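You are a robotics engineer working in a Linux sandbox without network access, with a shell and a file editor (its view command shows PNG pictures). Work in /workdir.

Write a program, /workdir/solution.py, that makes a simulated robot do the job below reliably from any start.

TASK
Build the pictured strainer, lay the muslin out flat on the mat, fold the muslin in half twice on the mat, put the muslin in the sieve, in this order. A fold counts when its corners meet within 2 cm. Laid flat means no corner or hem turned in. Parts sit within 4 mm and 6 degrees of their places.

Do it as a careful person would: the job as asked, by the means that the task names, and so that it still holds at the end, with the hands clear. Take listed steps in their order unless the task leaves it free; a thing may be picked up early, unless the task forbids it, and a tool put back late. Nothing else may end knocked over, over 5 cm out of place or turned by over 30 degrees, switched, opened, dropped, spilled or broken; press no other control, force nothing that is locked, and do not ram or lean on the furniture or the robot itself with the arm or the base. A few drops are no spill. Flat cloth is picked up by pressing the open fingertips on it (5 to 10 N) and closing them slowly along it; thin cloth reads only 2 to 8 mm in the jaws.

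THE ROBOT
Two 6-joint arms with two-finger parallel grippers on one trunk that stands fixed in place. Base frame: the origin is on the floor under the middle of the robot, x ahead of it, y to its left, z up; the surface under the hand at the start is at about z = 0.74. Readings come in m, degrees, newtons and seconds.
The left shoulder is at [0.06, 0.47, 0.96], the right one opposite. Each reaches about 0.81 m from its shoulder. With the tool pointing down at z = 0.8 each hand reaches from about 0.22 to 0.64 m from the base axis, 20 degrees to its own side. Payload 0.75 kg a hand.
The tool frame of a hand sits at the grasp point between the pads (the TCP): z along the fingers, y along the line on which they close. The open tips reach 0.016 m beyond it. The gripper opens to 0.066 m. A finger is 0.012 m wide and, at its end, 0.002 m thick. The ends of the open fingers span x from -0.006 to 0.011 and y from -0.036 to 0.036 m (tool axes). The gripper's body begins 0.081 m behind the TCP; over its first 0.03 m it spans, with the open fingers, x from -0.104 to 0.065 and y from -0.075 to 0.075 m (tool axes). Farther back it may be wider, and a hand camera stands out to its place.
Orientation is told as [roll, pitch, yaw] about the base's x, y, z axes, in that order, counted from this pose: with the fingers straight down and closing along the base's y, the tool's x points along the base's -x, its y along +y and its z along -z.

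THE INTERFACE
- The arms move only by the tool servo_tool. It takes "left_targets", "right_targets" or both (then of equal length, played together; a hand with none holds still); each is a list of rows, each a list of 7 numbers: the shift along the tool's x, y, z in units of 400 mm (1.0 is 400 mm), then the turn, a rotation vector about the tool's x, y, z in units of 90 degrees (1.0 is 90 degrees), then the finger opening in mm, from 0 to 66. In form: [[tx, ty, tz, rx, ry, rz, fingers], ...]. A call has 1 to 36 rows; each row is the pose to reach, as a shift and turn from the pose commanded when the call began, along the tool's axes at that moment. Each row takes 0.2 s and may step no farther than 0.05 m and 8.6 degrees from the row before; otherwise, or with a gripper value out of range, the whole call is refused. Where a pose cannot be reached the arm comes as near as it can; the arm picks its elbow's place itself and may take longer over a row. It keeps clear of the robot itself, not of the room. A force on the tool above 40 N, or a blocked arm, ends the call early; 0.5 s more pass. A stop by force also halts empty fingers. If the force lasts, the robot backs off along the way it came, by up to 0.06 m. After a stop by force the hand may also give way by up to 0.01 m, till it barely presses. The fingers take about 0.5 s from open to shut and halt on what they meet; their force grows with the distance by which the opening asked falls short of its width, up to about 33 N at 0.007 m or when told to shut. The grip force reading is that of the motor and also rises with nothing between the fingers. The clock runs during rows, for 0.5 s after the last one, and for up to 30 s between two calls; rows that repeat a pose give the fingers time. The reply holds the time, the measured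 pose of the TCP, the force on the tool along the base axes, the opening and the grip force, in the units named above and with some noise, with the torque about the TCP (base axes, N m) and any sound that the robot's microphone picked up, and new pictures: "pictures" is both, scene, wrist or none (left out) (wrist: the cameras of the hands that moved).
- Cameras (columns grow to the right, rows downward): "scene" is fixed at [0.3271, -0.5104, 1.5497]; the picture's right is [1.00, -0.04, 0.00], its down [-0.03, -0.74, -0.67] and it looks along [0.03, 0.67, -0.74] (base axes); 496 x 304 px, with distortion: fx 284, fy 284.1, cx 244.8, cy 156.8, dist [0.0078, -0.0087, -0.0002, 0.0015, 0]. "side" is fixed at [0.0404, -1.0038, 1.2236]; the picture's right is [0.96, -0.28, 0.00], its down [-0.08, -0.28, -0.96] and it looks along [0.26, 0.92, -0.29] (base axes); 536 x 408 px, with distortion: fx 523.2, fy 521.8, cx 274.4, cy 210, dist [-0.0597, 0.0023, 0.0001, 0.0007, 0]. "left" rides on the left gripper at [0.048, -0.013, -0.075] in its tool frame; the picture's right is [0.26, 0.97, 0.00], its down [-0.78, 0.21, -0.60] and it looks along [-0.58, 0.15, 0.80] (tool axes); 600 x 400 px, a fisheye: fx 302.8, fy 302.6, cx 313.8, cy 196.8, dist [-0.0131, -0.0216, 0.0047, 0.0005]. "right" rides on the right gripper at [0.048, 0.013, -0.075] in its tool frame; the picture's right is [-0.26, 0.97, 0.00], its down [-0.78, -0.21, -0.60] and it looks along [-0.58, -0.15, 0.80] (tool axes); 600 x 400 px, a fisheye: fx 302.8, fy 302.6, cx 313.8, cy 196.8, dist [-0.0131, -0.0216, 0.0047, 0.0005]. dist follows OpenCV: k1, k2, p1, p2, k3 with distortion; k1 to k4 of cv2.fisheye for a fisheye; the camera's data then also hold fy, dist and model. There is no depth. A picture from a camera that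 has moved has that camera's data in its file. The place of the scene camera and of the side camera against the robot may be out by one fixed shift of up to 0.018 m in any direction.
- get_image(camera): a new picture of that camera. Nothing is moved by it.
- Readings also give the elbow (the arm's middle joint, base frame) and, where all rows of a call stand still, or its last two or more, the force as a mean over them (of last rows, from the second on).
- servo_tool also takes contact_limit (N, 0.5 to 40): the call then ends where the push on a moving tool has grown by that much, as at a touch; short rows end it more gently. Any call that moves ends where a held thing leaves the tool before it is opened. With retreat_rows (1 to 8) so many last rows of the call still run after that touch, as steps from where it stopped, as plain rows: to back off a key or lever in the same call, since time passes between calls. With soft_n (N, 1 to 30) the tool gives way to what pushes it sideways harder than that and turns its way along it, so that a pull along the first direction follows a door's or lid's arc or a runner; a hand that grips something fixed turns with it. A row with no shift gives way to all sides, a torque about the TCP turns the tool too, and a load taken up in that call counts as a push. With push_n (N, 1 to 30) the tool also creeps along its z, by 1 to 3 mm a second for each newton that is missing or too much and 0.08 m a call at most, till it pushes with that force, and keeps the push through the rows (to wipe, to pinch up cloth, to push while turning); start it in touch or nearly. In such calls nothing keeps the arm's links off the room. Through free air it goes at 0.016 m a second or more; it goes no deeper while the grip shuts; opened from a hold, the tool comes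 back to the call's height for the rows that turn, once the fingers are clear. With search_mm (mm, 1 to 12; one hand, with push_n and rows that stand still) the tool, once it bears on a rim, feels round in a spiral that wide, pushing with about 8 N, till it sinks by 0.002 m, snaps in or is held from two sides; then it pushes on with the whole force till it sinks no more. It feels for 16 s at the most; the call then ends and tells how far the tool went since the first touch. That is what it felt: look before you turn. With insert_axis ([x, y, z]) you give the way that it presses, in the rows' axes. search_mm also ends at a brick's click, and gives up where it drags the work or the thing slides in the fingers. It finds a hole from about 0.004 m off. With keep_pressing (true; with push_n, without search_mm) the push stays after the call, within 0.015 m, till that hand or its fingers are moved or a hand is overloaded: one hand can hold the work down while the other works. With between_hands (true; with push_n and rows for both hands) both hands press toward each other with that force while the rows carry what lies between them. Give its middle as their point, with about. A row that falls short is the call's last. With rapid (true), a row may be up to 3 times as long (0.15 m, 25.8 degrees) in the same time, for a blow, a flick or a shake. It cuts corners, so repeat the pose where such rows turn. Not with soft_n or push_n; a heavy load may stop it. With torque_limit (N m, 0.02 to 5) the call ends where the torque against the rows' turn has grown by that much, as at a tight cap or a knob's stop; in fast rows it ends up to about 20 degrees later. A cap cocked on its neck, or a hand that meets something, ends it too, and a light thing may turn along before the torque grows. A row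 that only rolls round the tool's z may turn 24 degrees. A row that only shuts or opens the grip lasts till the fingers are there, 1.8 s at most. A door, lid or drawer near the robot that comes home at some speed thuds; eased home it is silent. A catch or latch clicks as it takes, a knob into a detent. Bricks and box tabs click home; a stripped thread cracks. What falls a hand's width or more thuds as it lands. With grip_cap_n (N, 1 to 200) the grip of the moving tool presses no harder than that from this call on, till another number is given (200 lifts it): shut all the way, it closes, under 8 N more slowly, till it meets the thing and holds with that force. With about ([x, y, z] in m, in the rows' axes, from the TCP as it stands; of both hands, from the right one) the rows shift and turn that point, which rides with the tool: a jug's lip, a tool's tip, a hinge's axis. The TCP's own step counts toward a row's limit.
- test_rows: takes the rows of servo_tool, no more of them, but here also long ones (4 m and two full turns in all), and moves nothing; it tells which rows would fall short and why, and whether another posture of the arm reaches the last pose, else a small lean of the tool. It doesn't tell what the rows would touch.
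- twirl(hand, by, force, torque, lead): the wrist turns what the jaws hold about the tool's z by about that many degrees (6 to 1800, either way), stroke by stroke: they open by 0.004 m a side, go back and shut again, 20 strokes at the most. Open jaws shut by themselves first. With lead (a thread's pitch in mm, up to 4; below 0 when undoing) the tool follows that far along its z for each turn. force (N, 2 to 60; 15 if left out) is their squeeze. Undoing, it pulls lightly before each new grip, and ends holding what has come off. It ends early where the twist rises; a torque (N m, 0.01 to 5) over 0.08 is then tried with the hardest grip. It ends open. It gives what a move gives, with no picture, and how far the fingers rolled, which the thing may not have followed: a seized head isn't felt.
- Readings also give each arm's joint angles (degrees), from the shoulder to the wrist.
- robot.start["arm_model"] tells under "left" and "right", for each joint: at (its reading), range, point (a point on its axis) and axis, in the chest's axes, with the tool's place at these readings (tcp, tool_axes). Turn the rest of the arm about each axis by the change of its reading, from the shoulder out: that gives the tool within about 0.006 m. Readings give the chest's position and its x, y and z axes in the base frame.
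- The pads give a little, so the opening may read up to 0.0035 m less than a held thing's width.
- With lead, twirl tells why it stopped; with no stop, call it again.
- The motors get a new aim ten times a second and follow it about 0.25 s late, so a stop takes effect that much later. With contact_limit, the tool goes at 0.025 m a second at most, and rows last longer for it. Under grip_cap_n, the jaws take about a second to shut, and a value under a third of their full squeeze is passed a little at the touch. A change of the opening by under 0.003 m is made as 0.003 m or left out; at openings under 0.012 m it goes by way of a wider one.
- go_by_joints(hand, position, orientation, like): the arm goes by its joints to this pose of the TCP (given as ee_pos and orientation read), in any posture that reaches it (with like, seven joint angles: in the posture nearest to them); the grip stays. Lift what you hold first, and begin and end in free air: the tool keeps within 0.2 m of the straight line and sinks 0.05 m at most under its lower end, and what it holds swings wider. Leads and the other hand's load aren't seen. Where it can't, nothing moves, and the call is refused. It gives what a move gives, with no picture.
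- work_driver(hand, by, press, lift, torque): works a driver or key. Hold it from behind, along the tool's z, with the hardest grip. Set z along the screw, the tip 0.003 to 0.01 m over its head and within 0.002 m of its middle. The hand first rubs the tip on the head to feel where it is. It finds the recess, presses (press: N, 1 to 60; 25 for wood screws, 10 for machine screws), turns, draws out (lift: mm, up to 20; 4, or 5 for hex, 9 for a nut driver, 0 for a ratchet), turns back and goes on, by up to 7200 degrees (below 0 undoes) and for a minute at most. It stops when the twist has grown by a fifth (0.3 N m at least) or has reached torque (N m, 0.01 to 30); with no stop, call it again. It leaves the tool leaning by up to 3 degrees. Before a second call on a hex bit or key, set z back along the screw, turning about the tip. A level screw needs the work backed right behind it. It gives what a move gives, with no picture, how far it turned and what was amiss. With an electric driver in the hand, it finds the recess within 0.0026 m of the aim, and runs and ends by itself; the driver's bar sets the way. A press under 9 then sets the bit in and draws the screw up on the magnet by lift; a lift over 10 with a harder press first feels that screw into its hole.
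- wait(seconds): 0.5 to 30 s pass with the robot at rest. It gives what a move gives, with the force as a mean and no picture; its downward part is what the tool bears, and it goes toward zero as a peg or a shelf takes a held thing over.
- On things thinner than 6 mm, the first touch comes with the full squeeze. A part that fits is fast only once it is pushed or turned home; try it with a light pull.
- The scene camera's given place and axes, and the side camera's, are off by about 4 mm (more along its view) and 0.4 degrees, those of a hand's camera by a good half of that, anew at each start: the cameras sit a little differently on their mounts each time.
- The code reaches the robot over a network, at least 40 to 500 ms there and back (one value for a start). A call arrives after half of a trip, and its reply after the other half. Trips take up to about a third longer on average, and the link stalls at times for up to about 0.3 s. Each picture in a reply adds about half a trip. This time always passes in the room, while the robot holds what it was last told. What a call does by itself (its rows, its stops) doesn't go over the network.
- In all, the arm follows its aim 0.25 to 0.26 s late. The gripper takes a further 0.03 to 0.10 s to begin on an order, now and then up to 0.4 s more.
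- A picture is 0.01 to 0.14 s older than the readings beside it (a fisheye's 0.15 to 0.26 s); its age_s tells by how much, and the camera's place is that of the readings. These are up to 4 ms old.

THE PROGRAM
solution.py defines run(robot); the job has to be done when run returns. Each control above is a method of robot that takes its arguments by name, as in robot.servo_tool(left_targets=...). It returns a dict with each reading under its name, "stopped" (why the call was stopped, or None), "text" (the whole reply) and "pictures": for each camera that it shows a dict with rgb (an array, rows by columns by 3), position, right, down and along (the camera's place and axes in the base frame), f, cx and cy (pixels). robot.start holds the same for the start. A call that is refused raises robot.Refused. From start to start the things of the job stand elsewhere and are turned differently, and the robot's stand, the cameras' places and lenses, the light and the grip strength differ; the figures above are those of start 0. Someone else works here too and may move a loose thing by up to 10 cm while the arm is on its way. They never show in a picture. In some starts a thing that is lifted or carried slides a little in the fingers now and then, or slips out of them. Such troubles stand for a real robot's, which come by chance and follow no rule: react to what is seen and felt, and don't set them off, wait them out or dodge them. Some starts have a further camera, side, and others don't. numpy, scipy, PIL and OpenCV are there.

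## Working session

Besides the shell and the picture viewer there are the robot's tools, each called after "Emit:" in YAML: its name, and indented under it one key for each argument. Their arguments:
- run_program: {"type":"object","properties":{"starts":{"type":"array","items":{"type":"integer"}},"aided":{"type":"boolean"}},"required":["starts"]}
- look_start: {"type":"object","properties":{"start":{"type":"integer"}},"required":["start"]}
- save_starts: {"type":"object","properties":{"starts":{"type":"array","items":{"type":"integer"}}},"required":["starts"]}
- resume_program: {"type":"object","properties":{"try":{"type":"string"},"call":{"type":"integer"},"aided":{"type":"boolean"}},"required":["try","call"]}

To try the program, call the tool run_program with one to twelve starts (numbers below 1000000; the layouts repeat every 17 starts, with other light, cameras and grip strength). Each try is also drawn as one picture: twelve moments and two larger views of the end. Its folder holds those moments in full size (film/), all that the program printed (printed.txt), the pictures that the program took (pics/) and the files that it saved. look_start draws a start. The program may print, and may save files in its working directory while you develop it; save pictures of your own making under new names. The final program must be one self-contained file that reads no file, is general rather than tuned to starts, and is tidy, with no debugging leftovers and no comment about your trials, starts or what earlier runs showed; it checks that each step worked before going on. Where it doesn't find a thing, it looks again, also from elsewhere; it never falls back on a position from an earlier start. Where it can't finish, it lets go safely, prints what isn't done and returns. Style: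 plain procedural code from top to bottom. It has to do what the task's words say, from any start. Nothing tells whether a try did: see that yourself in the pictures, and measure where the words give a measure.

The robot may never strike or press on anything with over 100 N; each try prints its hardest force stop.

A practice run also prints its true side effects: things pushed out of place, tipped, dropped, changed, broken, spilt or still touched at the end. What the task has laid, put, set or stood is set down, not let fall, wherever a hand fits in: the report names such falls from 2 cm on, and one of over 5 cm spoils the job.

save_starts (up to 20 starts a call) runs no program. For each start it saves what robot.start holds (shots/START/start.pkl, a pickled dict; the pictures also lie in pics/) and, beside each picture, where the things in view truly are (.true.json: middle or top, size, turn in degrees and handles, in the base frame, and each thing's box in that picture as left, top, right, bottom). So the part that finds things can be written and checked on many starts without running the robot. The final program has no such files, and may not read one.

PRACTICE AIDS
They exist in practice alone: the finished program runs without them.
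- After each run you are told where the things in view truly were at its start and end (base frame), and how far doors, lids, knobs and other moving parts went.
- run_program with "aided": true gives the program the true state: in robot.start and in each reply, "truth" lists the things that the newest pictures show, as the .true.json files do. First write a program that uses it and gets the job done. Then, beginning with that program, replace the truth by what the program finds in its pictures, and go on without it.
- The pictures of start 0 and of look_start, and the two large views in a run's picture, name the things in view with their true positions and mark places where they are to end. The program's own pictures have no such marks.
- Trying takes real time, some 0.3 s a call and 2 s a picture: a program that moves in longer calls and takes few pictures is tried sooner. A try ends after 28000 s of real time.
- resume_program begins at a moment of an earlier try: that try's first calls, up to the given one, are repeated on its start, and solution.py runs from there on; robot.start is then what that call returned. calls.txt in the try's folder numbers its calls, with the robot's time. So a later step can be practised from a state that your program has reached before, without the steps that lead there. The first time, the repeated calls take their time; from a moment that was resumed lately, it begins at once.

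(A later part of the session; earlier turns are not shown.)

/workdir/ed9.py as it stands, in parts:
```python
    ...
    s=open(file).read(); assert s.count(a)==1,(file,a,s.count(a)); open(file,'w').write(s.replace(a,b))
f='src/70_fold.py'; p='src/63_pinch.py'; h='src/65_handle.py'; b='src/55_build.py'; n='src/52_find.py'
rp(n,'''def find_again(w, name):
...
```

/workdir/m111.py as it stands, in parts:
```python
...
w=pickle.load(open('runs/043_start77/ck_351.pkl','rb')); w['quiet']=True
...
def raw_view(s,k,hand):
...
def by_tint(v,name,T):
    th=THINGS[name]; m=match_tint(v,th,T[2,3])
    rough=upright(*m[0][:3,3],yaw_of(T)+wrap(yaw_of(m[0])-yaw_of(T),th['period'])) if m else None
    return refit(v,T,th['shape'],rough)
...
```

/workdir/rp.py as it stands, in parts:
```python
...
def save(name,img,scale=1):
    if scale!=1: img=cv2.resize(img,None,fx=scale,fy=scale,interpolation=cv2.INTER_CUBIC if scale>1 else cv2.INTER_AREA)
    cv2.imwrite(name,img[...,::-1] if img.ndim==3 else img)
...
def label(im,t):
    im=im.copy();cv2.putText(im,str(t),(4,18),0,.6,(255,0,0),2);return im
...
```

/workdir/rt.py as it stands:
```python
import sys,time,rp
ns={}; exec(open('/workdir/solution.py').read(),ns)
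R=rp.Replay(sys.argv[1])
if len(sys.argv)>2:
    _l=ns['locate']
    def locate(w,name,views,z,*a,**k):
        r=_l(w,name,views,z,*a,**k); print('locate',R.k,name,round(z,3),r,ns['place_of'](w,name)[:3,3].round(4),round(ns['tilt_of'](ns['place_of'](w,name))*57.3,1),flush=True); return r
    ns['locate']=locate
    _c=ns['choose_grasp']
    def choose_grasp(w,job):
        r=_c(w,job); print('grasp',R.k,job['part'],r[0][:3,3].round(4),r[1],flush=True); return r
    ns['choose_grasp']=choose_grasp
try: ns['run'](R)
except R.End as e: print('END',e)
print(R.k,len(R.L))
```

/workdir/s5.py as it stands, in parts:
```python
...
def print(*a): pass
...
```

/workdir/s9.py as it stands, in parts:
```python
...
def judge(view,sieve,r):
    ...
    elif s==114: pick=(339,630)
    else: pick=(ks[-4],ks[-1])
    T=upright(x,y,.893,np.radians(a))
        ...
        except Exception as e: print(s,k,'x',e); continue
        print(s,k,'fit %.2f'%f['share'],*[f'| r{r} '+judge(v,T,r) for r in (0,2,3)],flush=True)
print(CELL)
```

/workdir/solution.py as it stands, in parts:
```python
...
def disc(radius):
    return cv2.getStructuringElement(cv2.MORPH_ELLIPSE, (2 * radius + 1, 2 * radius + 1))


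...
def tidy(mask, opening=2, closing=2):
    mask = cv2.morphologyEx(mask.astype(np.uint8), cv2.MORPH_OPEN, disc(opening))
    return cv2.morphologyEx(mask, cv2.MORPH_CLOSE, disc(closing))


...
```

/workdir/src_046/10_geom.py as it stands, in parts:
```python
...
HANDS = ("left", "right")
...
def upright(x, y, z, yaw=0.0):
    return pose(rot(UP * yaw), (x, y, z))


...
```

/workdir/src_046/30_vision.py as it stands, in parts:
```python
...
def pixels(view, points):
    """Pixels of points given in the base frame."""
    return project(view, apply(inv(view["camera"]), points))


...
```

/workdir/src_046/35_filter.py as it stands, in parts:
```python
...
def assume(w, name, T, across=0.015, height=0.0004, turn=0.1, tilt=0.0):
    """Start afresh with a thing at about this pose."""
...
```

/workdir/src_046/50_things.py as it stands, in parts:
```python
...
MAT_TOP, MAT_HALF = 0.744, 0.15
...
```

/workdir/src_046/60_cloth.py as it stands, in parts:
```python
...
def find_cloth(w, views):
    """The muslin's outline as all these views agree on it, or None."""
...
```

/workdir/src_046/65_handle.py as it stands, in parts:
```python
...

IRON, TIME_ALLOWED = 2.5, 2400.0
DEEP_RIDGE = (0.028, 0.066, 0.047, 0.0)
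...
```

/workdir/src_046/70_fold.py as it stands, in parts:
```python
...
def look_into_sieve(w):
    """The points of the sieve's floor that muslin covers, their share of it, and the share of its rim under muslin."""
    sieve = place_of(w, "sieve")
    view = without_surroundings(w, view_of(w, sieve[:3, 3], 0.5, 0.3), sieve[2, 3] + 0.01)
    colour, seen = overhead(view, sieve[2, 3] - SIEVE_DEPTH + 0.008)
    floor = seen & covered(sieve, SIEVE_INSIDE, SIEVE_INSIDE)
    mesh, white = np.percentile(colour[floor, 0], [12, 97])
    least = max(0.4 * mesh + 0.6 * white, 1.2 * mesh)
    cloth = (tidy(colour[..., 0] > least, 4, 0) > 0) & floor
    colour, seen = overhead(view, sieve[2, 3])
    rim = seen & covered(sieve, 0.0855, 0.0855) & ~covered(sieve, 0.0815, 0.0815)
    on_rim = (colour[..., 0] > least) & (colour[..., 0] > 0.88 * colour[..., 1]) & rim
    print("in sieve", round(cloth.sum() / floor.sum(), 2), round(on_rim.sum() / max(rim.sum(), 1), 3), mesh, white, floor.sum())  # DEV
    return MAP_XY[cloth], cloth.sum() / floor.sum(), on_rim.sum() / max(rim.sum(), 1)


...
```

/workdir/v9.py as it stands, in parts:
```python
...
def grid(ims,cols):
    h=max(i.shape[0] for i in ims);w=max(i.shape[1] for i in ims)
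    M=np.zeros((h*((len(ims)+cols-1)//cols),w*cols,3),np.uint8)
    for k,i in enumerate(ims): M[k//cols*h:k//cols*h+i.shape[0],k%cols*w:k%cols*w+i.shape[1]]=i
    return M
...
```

View /workdir/p121.png

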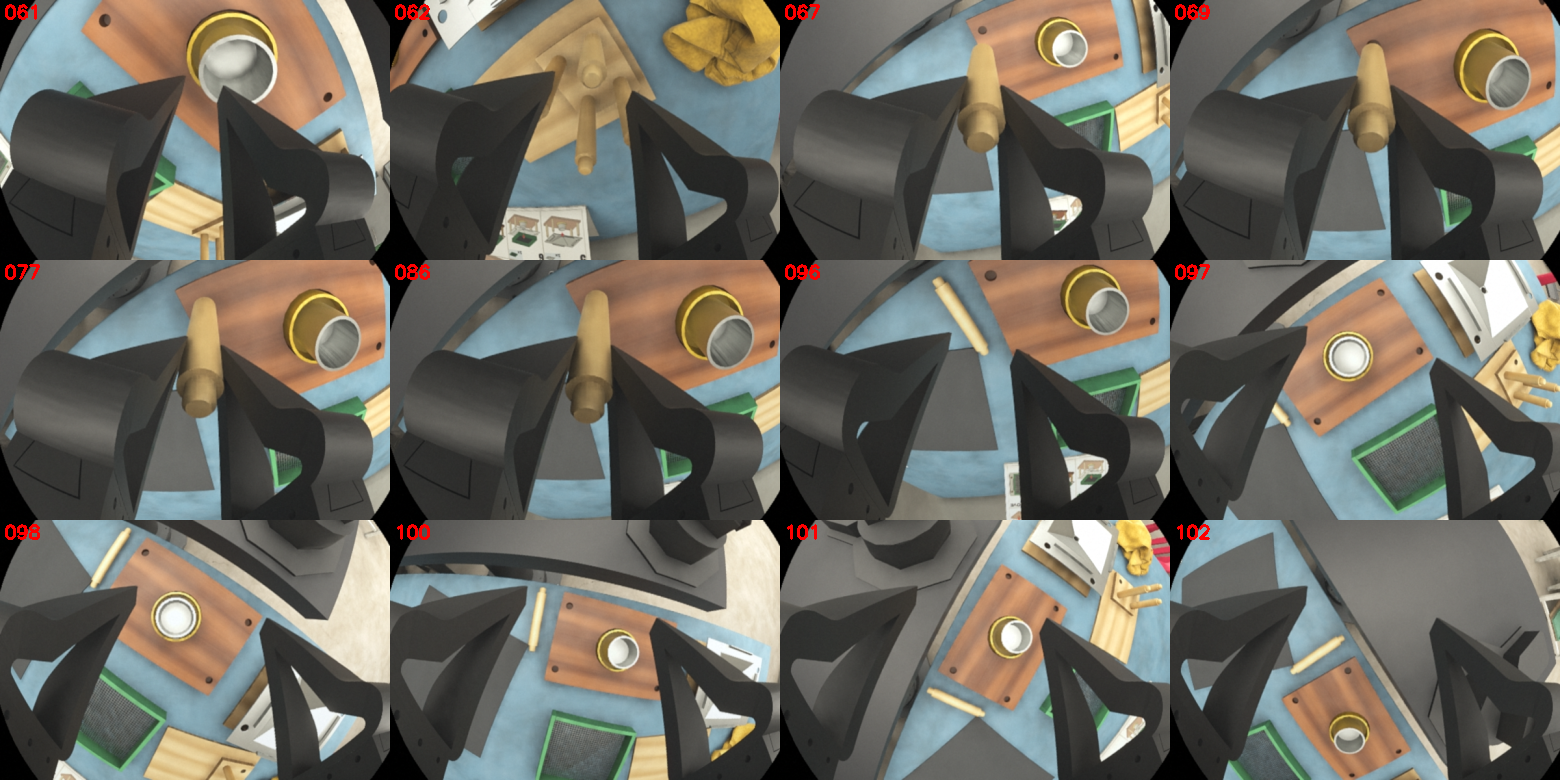

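```bash
cd /workdir && python3 - <<'E'
s=open('s9.py').read()
s=s.replace("else: pick=(ks[-4],ks[-1])","else: pick=(ks[-4],ks[-1]) if s==115 else (ks[-4],ks[-1])")
s=s.replace("""        print(s,k,'fit %.2f'%f['share'],*[f'| r{r} '+judge(v,T,r) for r in (0,2,3)],flush=True)""","""        try: print(s,k,'fit %.2f'%f['share'],*[f'| r{r} '+judge(v,T,r) for r in (0,2,3)],flush=True)
        except IndexError: print(s,k,'not in view')""")
open('s9.py','w').write(s)
E
timeout 120 python3 s9.py; echo; for d in runs/04[345]_start*; do grep -B1 -A2 -h "\] seen 0\.\(2[3-9]\|30\)" $d/log.txt | grep -v "cloth seen" | awk -v d=${d:5} '/\] seen/{a=$0; getline b; if (b ~ /F2 seen/) {getline c; print d, substr(a,1,75), substr(b,index(b,"spread")), (c ~ /carry/ ? "carry":"REJ")}}'; done | head -50
```

```text
112 292 fit 0.00 | r0 0.04/0.000 ( 63 111) | r2 0.04/0.000 ( 63 111) | r3 0.04/0.000 ( 63 111)
112 320 fit 0.64 | r0 0.63/0.000 (118 254) | r2 0.63/0.000 (114 254) | r3 0.63/0.000 (110 253)
113 457 fit 0.97 | r0 0.00/0.000 (213 253) | r2 0.00/0.000 (205 246) | r3 0.01/0.000 (203 244)
113 479 fit 1.00 | r0 0.00/0.000 (224 255) | r2 0.62/0.000 (212 255) | r3 0.62/0.000 (210 254)
115 337 fit 1.00 | r0 0.00/0.000 (151 176) | r2 0.00/0.000 (112 116) | r3 0.00/0.000 (112 116)
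115 365 fit 0.69 | r0 0.69/0.000 ( 94 226) | r2 0.70/0.000 ( 91 224) | r3 0.70/0.000 ( 88 224)
116 366 not in view
116 393 fit 0.76 | r0 0.67/0.000 ( 91 255) | r2 0.67/0.000 ( 87 254) | r3 0.67/0.000 ( 82 254)
117 300 not in view
117 328 fit 0.69 | r0 0.59/0.000 (113 242) | r2 0.59/0.000 (110 241) | r3 0.59/0.000 (108 240)
118 426 not in view
118 453 fit 0.55 | r0 0.52/0.000 ( 51 215) | r2 0.52/0.000 ( 50 213) | r3 0.52/0.000 ( 50 213)
119 329 fit 0.82 | r0 0.00/0.000 (210 253) | r2 0.03/0.000 (205 250) | r3 0.04/0.000 (203 248)
119 351 fit 0.88 | r0 0.00/0.000 (219 255) | r2 0.59/0.000 (211 255) | r3 0.59/0.000 (208 254)
120 372 fit 0.56 | r0 0.00/0.000 (123 216) | r2 0.00/0.000 (104 146) | r3 0.24/0.000 ( 91 123)
120 399 fit 0.67 | r0 0.65/0.000 (117 250) | r2 0.65/0.000 (113 249) | r3 0.65/0.000 (110 248)
122 393 not in view
122 421 fit 0.68 | r0 0.74/0.539 (191 255) | r2 0.75/0.539 (182 255) | r3 0.75/0.539 (179 254)
111 712 fit 0.81 | r0 0.23/0.024 (182 254) | r2 0.29/0.027 (164 252) | r3 0.31/0.027 (159 251)
111 870 fit 0.76 | r0 0.27/0.029 (192 255) | r2 0.33/0.080 (176 254) | r3 0.34/0.083 (169 254)
114 339 fit 0.92 | r0 0.12/0.000 (180 248) | r2 0.24/0.000 (171 235) | r3 0.27/0.000 (169 232)
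114 630 fit 0.95 | r0 0.09/0.000 (163 231) | r2 0.26/0.000 (154 216) | r3 0.30/0.000 (152 212)
0.0015

043_start75 [338 960.1] seen 0.265 0.0102 [0.1265 0.1401 0.1181 0.1129] gaps [87. 84. 8 spread 13 planar 13 REJ
043_start75 [351 993.2] seen 0.288 0.0081 [0.1284 0.1445 0.1157 0.1287] gaps [83. 80. 8 spread 30 planar 28 REJ
043_start76 [237 726.6] seen 0.261 0.0124 [0.1232 0.1347 0.1228 0.1132] gaps [89. 85. 9 spread 10 planar 10 REJ
043_start76 [250 763.5] seen 0.252 0.0093 [0.12   0.1157 0.1335 0.1161] gaps [90. 88. 8 spread 17 planar 17 REJ
043_start77 [351 1074.1] seen 0.259 0.0026 [0.1255 0.1239 0.1215 0.1184] gaps [87. 86.  spread 36 planar 36 REJ
043_start78 [336 910.1] seen 0.268 0.0083 [0.1263 0.1347 0.1268 0.1144] gaps [87. 88. 8 spread 22 planar 14 REJ
043_start78 [349 947.5] seen 0.284 0.0123 [0.1301 0.1375 0.1258 0.1243] gaps [84. 83. 8 spread 41 planar 41 REJ
043_start79 [276 776.8] seen 0.255 0.0117 [0.1235 0.1306 0.1227 0.1103] gaps [90. 86. 8 spread 12 planar 10 REJ
043_start80 [375 1094.2] seen 0.265 0.0145 [0.1316 0.1302 0.1134 0.1233] gaps [88. 85.  spread 16 planar 15 REJ
043_start80 [388 1128.3] seen 0.261 0.0058 [0.1288 0.1202 0.1224 0.1218] gaps [89. 87.  spread 20 planar 14 REJ
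043_start81 [238 653.4] seen 0.266 0.0043 [0.1216 0.1219 0.1251 0.1277] gaps [86. 87. 8 spread 13 planar 13 REJ
043_start81 [251 685.9] seen 0.258 0.0027 [0.1251 0.1225 0.1228 0.1183] gaps [87. 88. 8 spread 17 planar 11 REJ
043_start82 [266 735.0] seen 0.263 0.0102 [0.1264 0.1306 0.1264 0.1119] gaps [86. 86. 8 spread 13 planar 13 REJ
043_start83 [296 785.9] seen 0.255 0.0066 [0.1215 0.1214 0.1255 0.1183] gaps [87. 89. 9 spread 9 planar 9 REJ
043_start83 [309 818.6] seen 0.253 0.0068 [0.1232 0.1199 0.1201 0.1222] gaps [89. 86. 9 spread 20 planar 20 REJ
043_start83 [322 851.8] seen 0.262 0.0069 [0.1253 0.1205 0.1287 0.1196] gaps [89. 86. 8 spread 25 planar 25 REJ
043_start84 [309 1027.3] seen 0.265 0.0108 [0.1249 0.1243 0.1347 0.1146] gaps [90. 86.  spread 15 planar 13 REJ
043_start84 [322 1066.0] seen 0.269 0.0119 [0.1299 0.1262 0.1266 0.1201] gaps [89. 86.  spread 26 planar 24 REJ
043_start84 [335 1108.6] seen 0.278 0.0119 [0.1301 0.1133 0.1297 0.1397] gaps [86. 91.  spread 42 planar 41 REJ
043_start85 [313 855.4] seen 0.272 0.0077 [0.1268 0.1388 0.1255 0.1128] gaps [85. 85. 8 spread 15 planar 15 REJ
043_start85 [326 887.9] seen 0.252 0.0051 [0.124  0.121  0.1235 0.1156] gaps [86. 90. 8 spread 13 planar 6 REJ
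043_start86 [293 933.3] seen 0.25 0.0106 [0.1239 0.1244 0.1272 0.1089] gaps [91. 87. 96 spread 33 planar 20 REJ
044_start87 [114 386.9] seen 0.257 0.0076 [0.1204 0.1236 0.1269 0.1183] gaps [86. 88. 9 spread 16 planar 16 REJ
044_start88 [194 607.1] seen 0.271 0.0071 [0.1253 0.1223 0.1338 0.1213] gaps [85. 88. 8 spread 14 planar 14 REJ
044_start88 [210 652.4] seen 0.262 0.0037 [0.1263 0.1277 0.126  0.1139] gaps [89. 85. 8 spread 12 planar 12 REJ
044_start88 [230 702.9] seen 0.248 0.0026 [0.1251 0.1212 0.1187 0.1135] gaps [90. 87. 8 spread 9 planar 9 REJ
044_start88 [246 744.7] seen 0.255 0.0028 [0.1255 0.1222 0.1222 0.1162] gaps [89. 87. 8 spread 7 planar 6 REJ
044_start88 [262 786.4] seen 0.251 0.0031 [0.1259 0.1227 0.1172 0.1163] gaps [88. 88. 8 spread 7 planar 5 REJ
044_start88 [278 829.2] seen 0.254 0.0053 [0.1259 0.1209 0.1248 0.1155] gaps [89. 89. 9 spread 5 planar 4 REJ
044_start89 [201 603.1] seen 0.258 0.0025 [0.1252 0.1252 0.121  0.1172] gaps [88. 86. 8 spread 11 planar 7 REJ
044_start89 [217 647.4] seen 0.249 0.0038 [0.1267 0.1228 0.1182 0.1137] gaps [89. 88. 9 spread 12 planar 4 REJ
044_start89 [237 700.4] seen 0.25 0.0062 [0.1262 0.1178 0.1233 0.1149] gaps [89. 88. 93 spread 7 planar 3 REJ
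044_start89 [249 734.0] seen 0.235 0.0064 [0.1255 0.1106 0.1265 0.1077] gaps [91. 92. 9 spread 19 planar 6 REJ
044_start89 [269 787.6] seen 0.256 0.0123 [0.1289 0.1202 0.1229 0.1157] gaps [ 88.  86. spread 20 planar 16 REJ
044_start89 [290 846.7] seen 0.237 0.0122 [0.1229 0.1203 0.1079 0.1192] gaps [ 90.  90. spread 19 planar 18 REJ
044_start90 [133 391.9] seen 0.263 0.0038 [0.1211 0.1241 0.1226 0.1254] gaps [87. 86. 8 spread 15 planar 14 REJ
044_start90 [145 427.6] seen 0.238 0.0061 [0.1269 0.1208 0.1176 0.1066] gaps [91. 89. 9 spread 20 planar 16 REJ
044_start90 [165 476.7] seen 0.236 0.004 [0.1281 0.1171 0.1094 0.1155] gaps [92. 89. 96 spread 14 planar 12 REJ
044_start91 [126 385.6] seen 0.276 0.0085 [0.1229 0.136  0.1245 0.124 ] gaps [85. 86. 8 spread 10 planar 9 REJ
044_start91 [138 418.9] seen 0.251 0.0039 [0.1272 0.1241 0.1146 0.1181] gaps [89. 87. 9 spread 21 planar 9 REJ
044_start91 [158 470.2] seen 0.259 0.0056 [0.1279 0.1201 0.1226 0.1202] gaps [87. 88. 9 spread 14 planar 14 REJ
044_start91 [170 505.5] seen 0.245 0.0114 [0.1302 0.1294 0.1136 0.1061] gaps [92. 90. 8 spread 19 planar 10 REJ
044_start91 [186 548.0] seen 0.254 0.0122 [0.1289 0.1233 0.1167 0.1172] gaps [90. 88. 8 spread 25 planar 21 REJ
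044_start91 [202 590.2] seen 0.258 0.0055 [0.129  0.122  0.1188 0.1206] gaps [87. 89. 9 spread 20 planar 9 REJ
044_start91 [222 641.0] seen 0.253 0.0059 [0.1286 0.1197 0.1175 0.1198] gaps [88. 89. 9 spread 20 planar 20 REJ
044_start91 [238 683.1] seen 0.245 0.009 [0.1313 0.1271 0.1153 0.1084] gaps [89. 92. 81 spread 16 planar 9 REJ
044_start91 [258 734.0] seen 0.244 0.0104 [0.1287 0.1367 0.1128 0.1009] gaps [93. 88. 8 spread 14 planar 9 REJ
044_start91 [278 791.9] seen 0.246 0.0093 [0.1276 0.1362 0.1138 0.1013] gaps [94. 87. 8 spread 19 planar 19 REJ
044_start91 [298 844.0] seen 0.238 0.0121 [0.1302 0.1357 0.1169 0.0892] gaps [96. 87. 8 spread 17 planar 16 REJ
044_start93 [160 495.1] seen 0.268 0.0091 [0.1234 0.138  0.1221 0.117 ] gaps [89. 83. 8 spread 14 planar 11 REJ
```

```bash
cd /workdir && python3 - <<'E'
def rp(file,a,b):
    s=open(file).read(); assert s.count(a)==1,(file,a,s.count(a)); open(file,'w').write(s.replace(a,b))
rp('src/70_fold.py','''    mesh, white = np.percentile(colour[floor, 0], [12, 97])
    least = max(0.4 * mesh + 0.6 * white, 1.2 * mesh)
    cloth = (tidy(colour[..., 0] > least, 4, 0) > 0) & floor''','''    evenly_bright = cv2.morphologyEx(colour[..., 0].copy(), cv2.MORPH_OPEN, disc(2))
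    mesh, white = np.percentile(evenly_bright[floor], [12, 97])
    least = max(0.4 * mesh + 0.6 * white, min(1.2 * mesh, 248.0))
    cloth = (tidy(evenly_bright > least, 4, 0) > 0) & floor''')
rp('src/65_handle.py','2.5, 2400.0','2.5, 4800.0')
E
python3 mkfinal.py && python3 lint.py solution.py | grep -E "UNDEF|^unused \["; diff solution_046.py solution.py
for p in "102 109" "103 99"; do for s in $p; do (timeout 150 python3 rt.py 045_start$s > rt$s.txt 2>&1) & done; wait; done; tail -n 3 rt102.txt rt109.txt rt103.txt rt99.txt
python3 - <<'E'
import re,numpy as np
C={112:[[0.273,0.412,0.865],[0.275,0.409,0.865],[0.279,0.41,0.864],[0.266,0.406,0.868]],113:[[0.255,0.373,0.866],[0.255,0.383,0.863],[0.263,0.408,0.866],[0.264,0.402,0.874]],115:[[0.265,0.399,0.864],[0.262,0.399,0.864],[0.264,0.374,0.863],[0.269,0.402,0.864]],116:[[0.272,0.411,0.878],[0.271,0.403,0.873],[0.269,0.415,0.866],[0.282,0.409,0.864]],117:[[0.233,0.422,0.865],[0.235,0.425,0.869],[0.241,0.426,0.873],[0.237,0.427,0.864]],118:[[0.395,0.457,0.864],[0.374,0.441,0.863],[0.383,0.463,0.864],[0.395,0.462,0.863]],119:[[0.273,0.399,0.87],[0.274,0.4,0.869],[0.272,0.376,0.865],[0.275,0.375,0.864]],120:[[0.277,0.398,0.87],[0.288,0.38,0.864],[0.28,0.403,0.863],[0.276,0.401,0.864]],122:[[0.281,0.454,0.868],[0.293,0.451,0.87],[0.277,0.44,0.864],[0.281,0.45,0.864]]}
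for s,c in C.items():
    c=np.array(c); print(s,round(np.linalg.norm(c[:,None]-c[None],axis=2).max()*1e3,1),end='; ')
E
```

```text
unused ['run']
1761c1761
< IRON, TIME_ALLOWED = 2.5, 2400.0
---
> IRON, TIME_ALLOWED = 2.5, 4800.0
2289,2291c2289,2292
<     mesh, white = np.percentile(colour[floor, 0], [12, 97])
<     least = max(0.4 * mesh + 0.6 * white, 1.2 * mesh)
<     cloth = (tidy(colour[..., 0] > least, 4, 0) > 0) & floor
---
>     evenly_bright = cv2.morphologyEx(colour[..., 0].copy(), cv2.MORPH_OPEN, disc(2))
>     mesh, white = np.percentile(evenly_bright[floor], [12, 97])
>     least = max(0.4 * mesh + 0.6 * white, min(1.2 * mesh, 248.0))
>     cloth = (tidy(evenly_bright > least, 4, 0) > 0) & floor
==> rt102.txt <==
Done after 870 s: put it in the sieve
All done.
282 282

==> rt109.txt <==
Done after 842 s: put it in the sieve
All done.
286 286

==> rt103.txt <==
Done after 418 s: build the strainer
END diverged at 227: get_image vs servo_tool
227 322

==> rt99.txt <==
Done after 410 s: build the strainer
END diverged at 244: get_image vs servo_tool
244 396
112 14.2; 113 35.9; 115 28.5; 116 17.3; 117 12.0; 118 29.7; 119 25.5; 120 24.4; 122 20.3; 
```

```bash
cd /workdir && cat > c9.py <<'E'
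from m111 import *
import os
M={112:(.384,.014,-101),115:(.403,.031,-98),116:(.408,.028,-70),117:(.406,.021,-83),118:(.429,.054,-98),120:(.405,.05,-87),122:(.43,.03,-97),113:(.42,.033,-88),119:(.409,.009,-74)}
A,B=[],[]
for s,mat in M.items():
    T=upright(mat[0],mat[1],MAT_TOP,np.radians(mat[2])); assume(w,'mat',T); w['blocks']={}; w['cloth_limit']=.23
    ks=sorted(int(f[-13:-10]) for f in glob.glob(f'runs/046_start{s}/pics/*_right.png'))
    ks=[k for k in ks if os.path.exists(f'runs/046_start{s}/pics/{k:03d}_left.png') and k<={113:460,119:332}.get(s,999)]
    got=[]
    for k in ks[::-1][:16]:
        vs=[raw_view(s,k,h) for h in HANDS]
        if min(v['camera'][2,3] for v in vs)<1.03: continue
        try:
            for v in vs: by_tint(v,'mat',T)
            c=find_cloth(w,vs)
        except Exception: continue
        if c is None: continue
        if (not got and c['share']<.32) or (len(got)==1 and c['share']>.97):
            v=vs[1]; x,y=pixels(v,c['middle']).astype(int); r=130 if got else 70
            im=np.pad(v['rgb'],((200,200),(200,200),(0,0)))[y+200-r:y+200+r,x+200-r:x+200+r]
            got.append(label(cv2.resize(im,(210,210),interpolation=cv2.INTER_CUBIC),f'{s} {c["share"]:.2f}'))
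            if len(got)==2: break
    got+=[np.zeros((210,210,3),np.uint8)]*2; B.append(got[0]); A.append(got[1])
save('c9.png',grid(A+B,9))
E
timeout 200 python3 c9.py
```

```text
(no output)
```

View /workdir/c9.png

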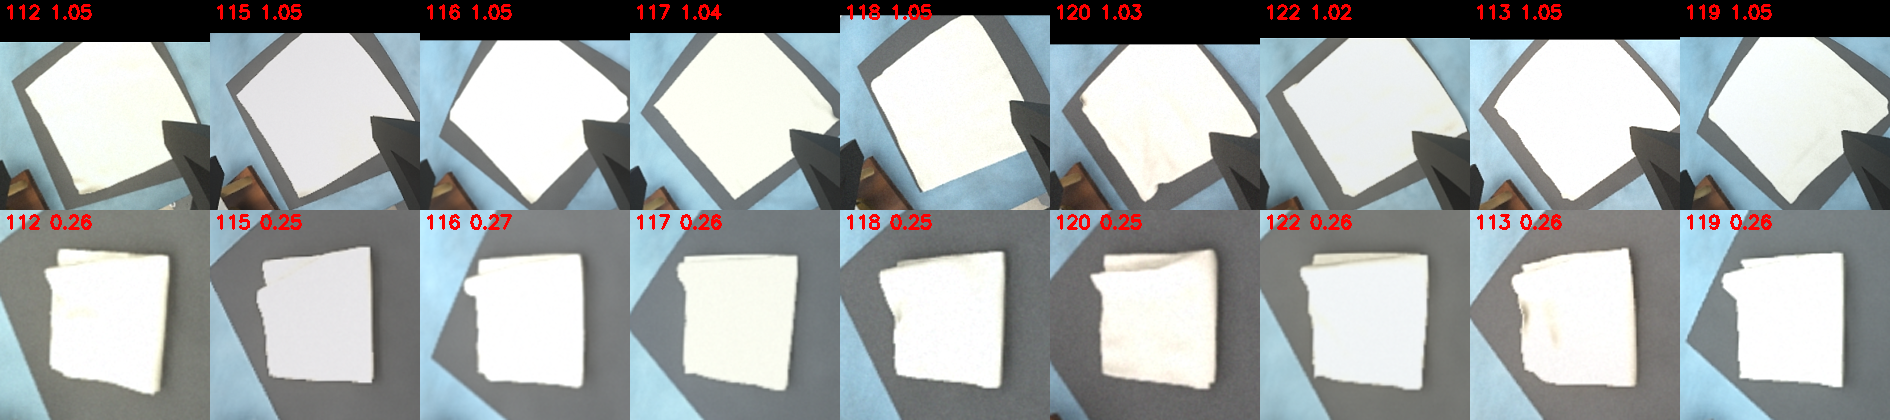

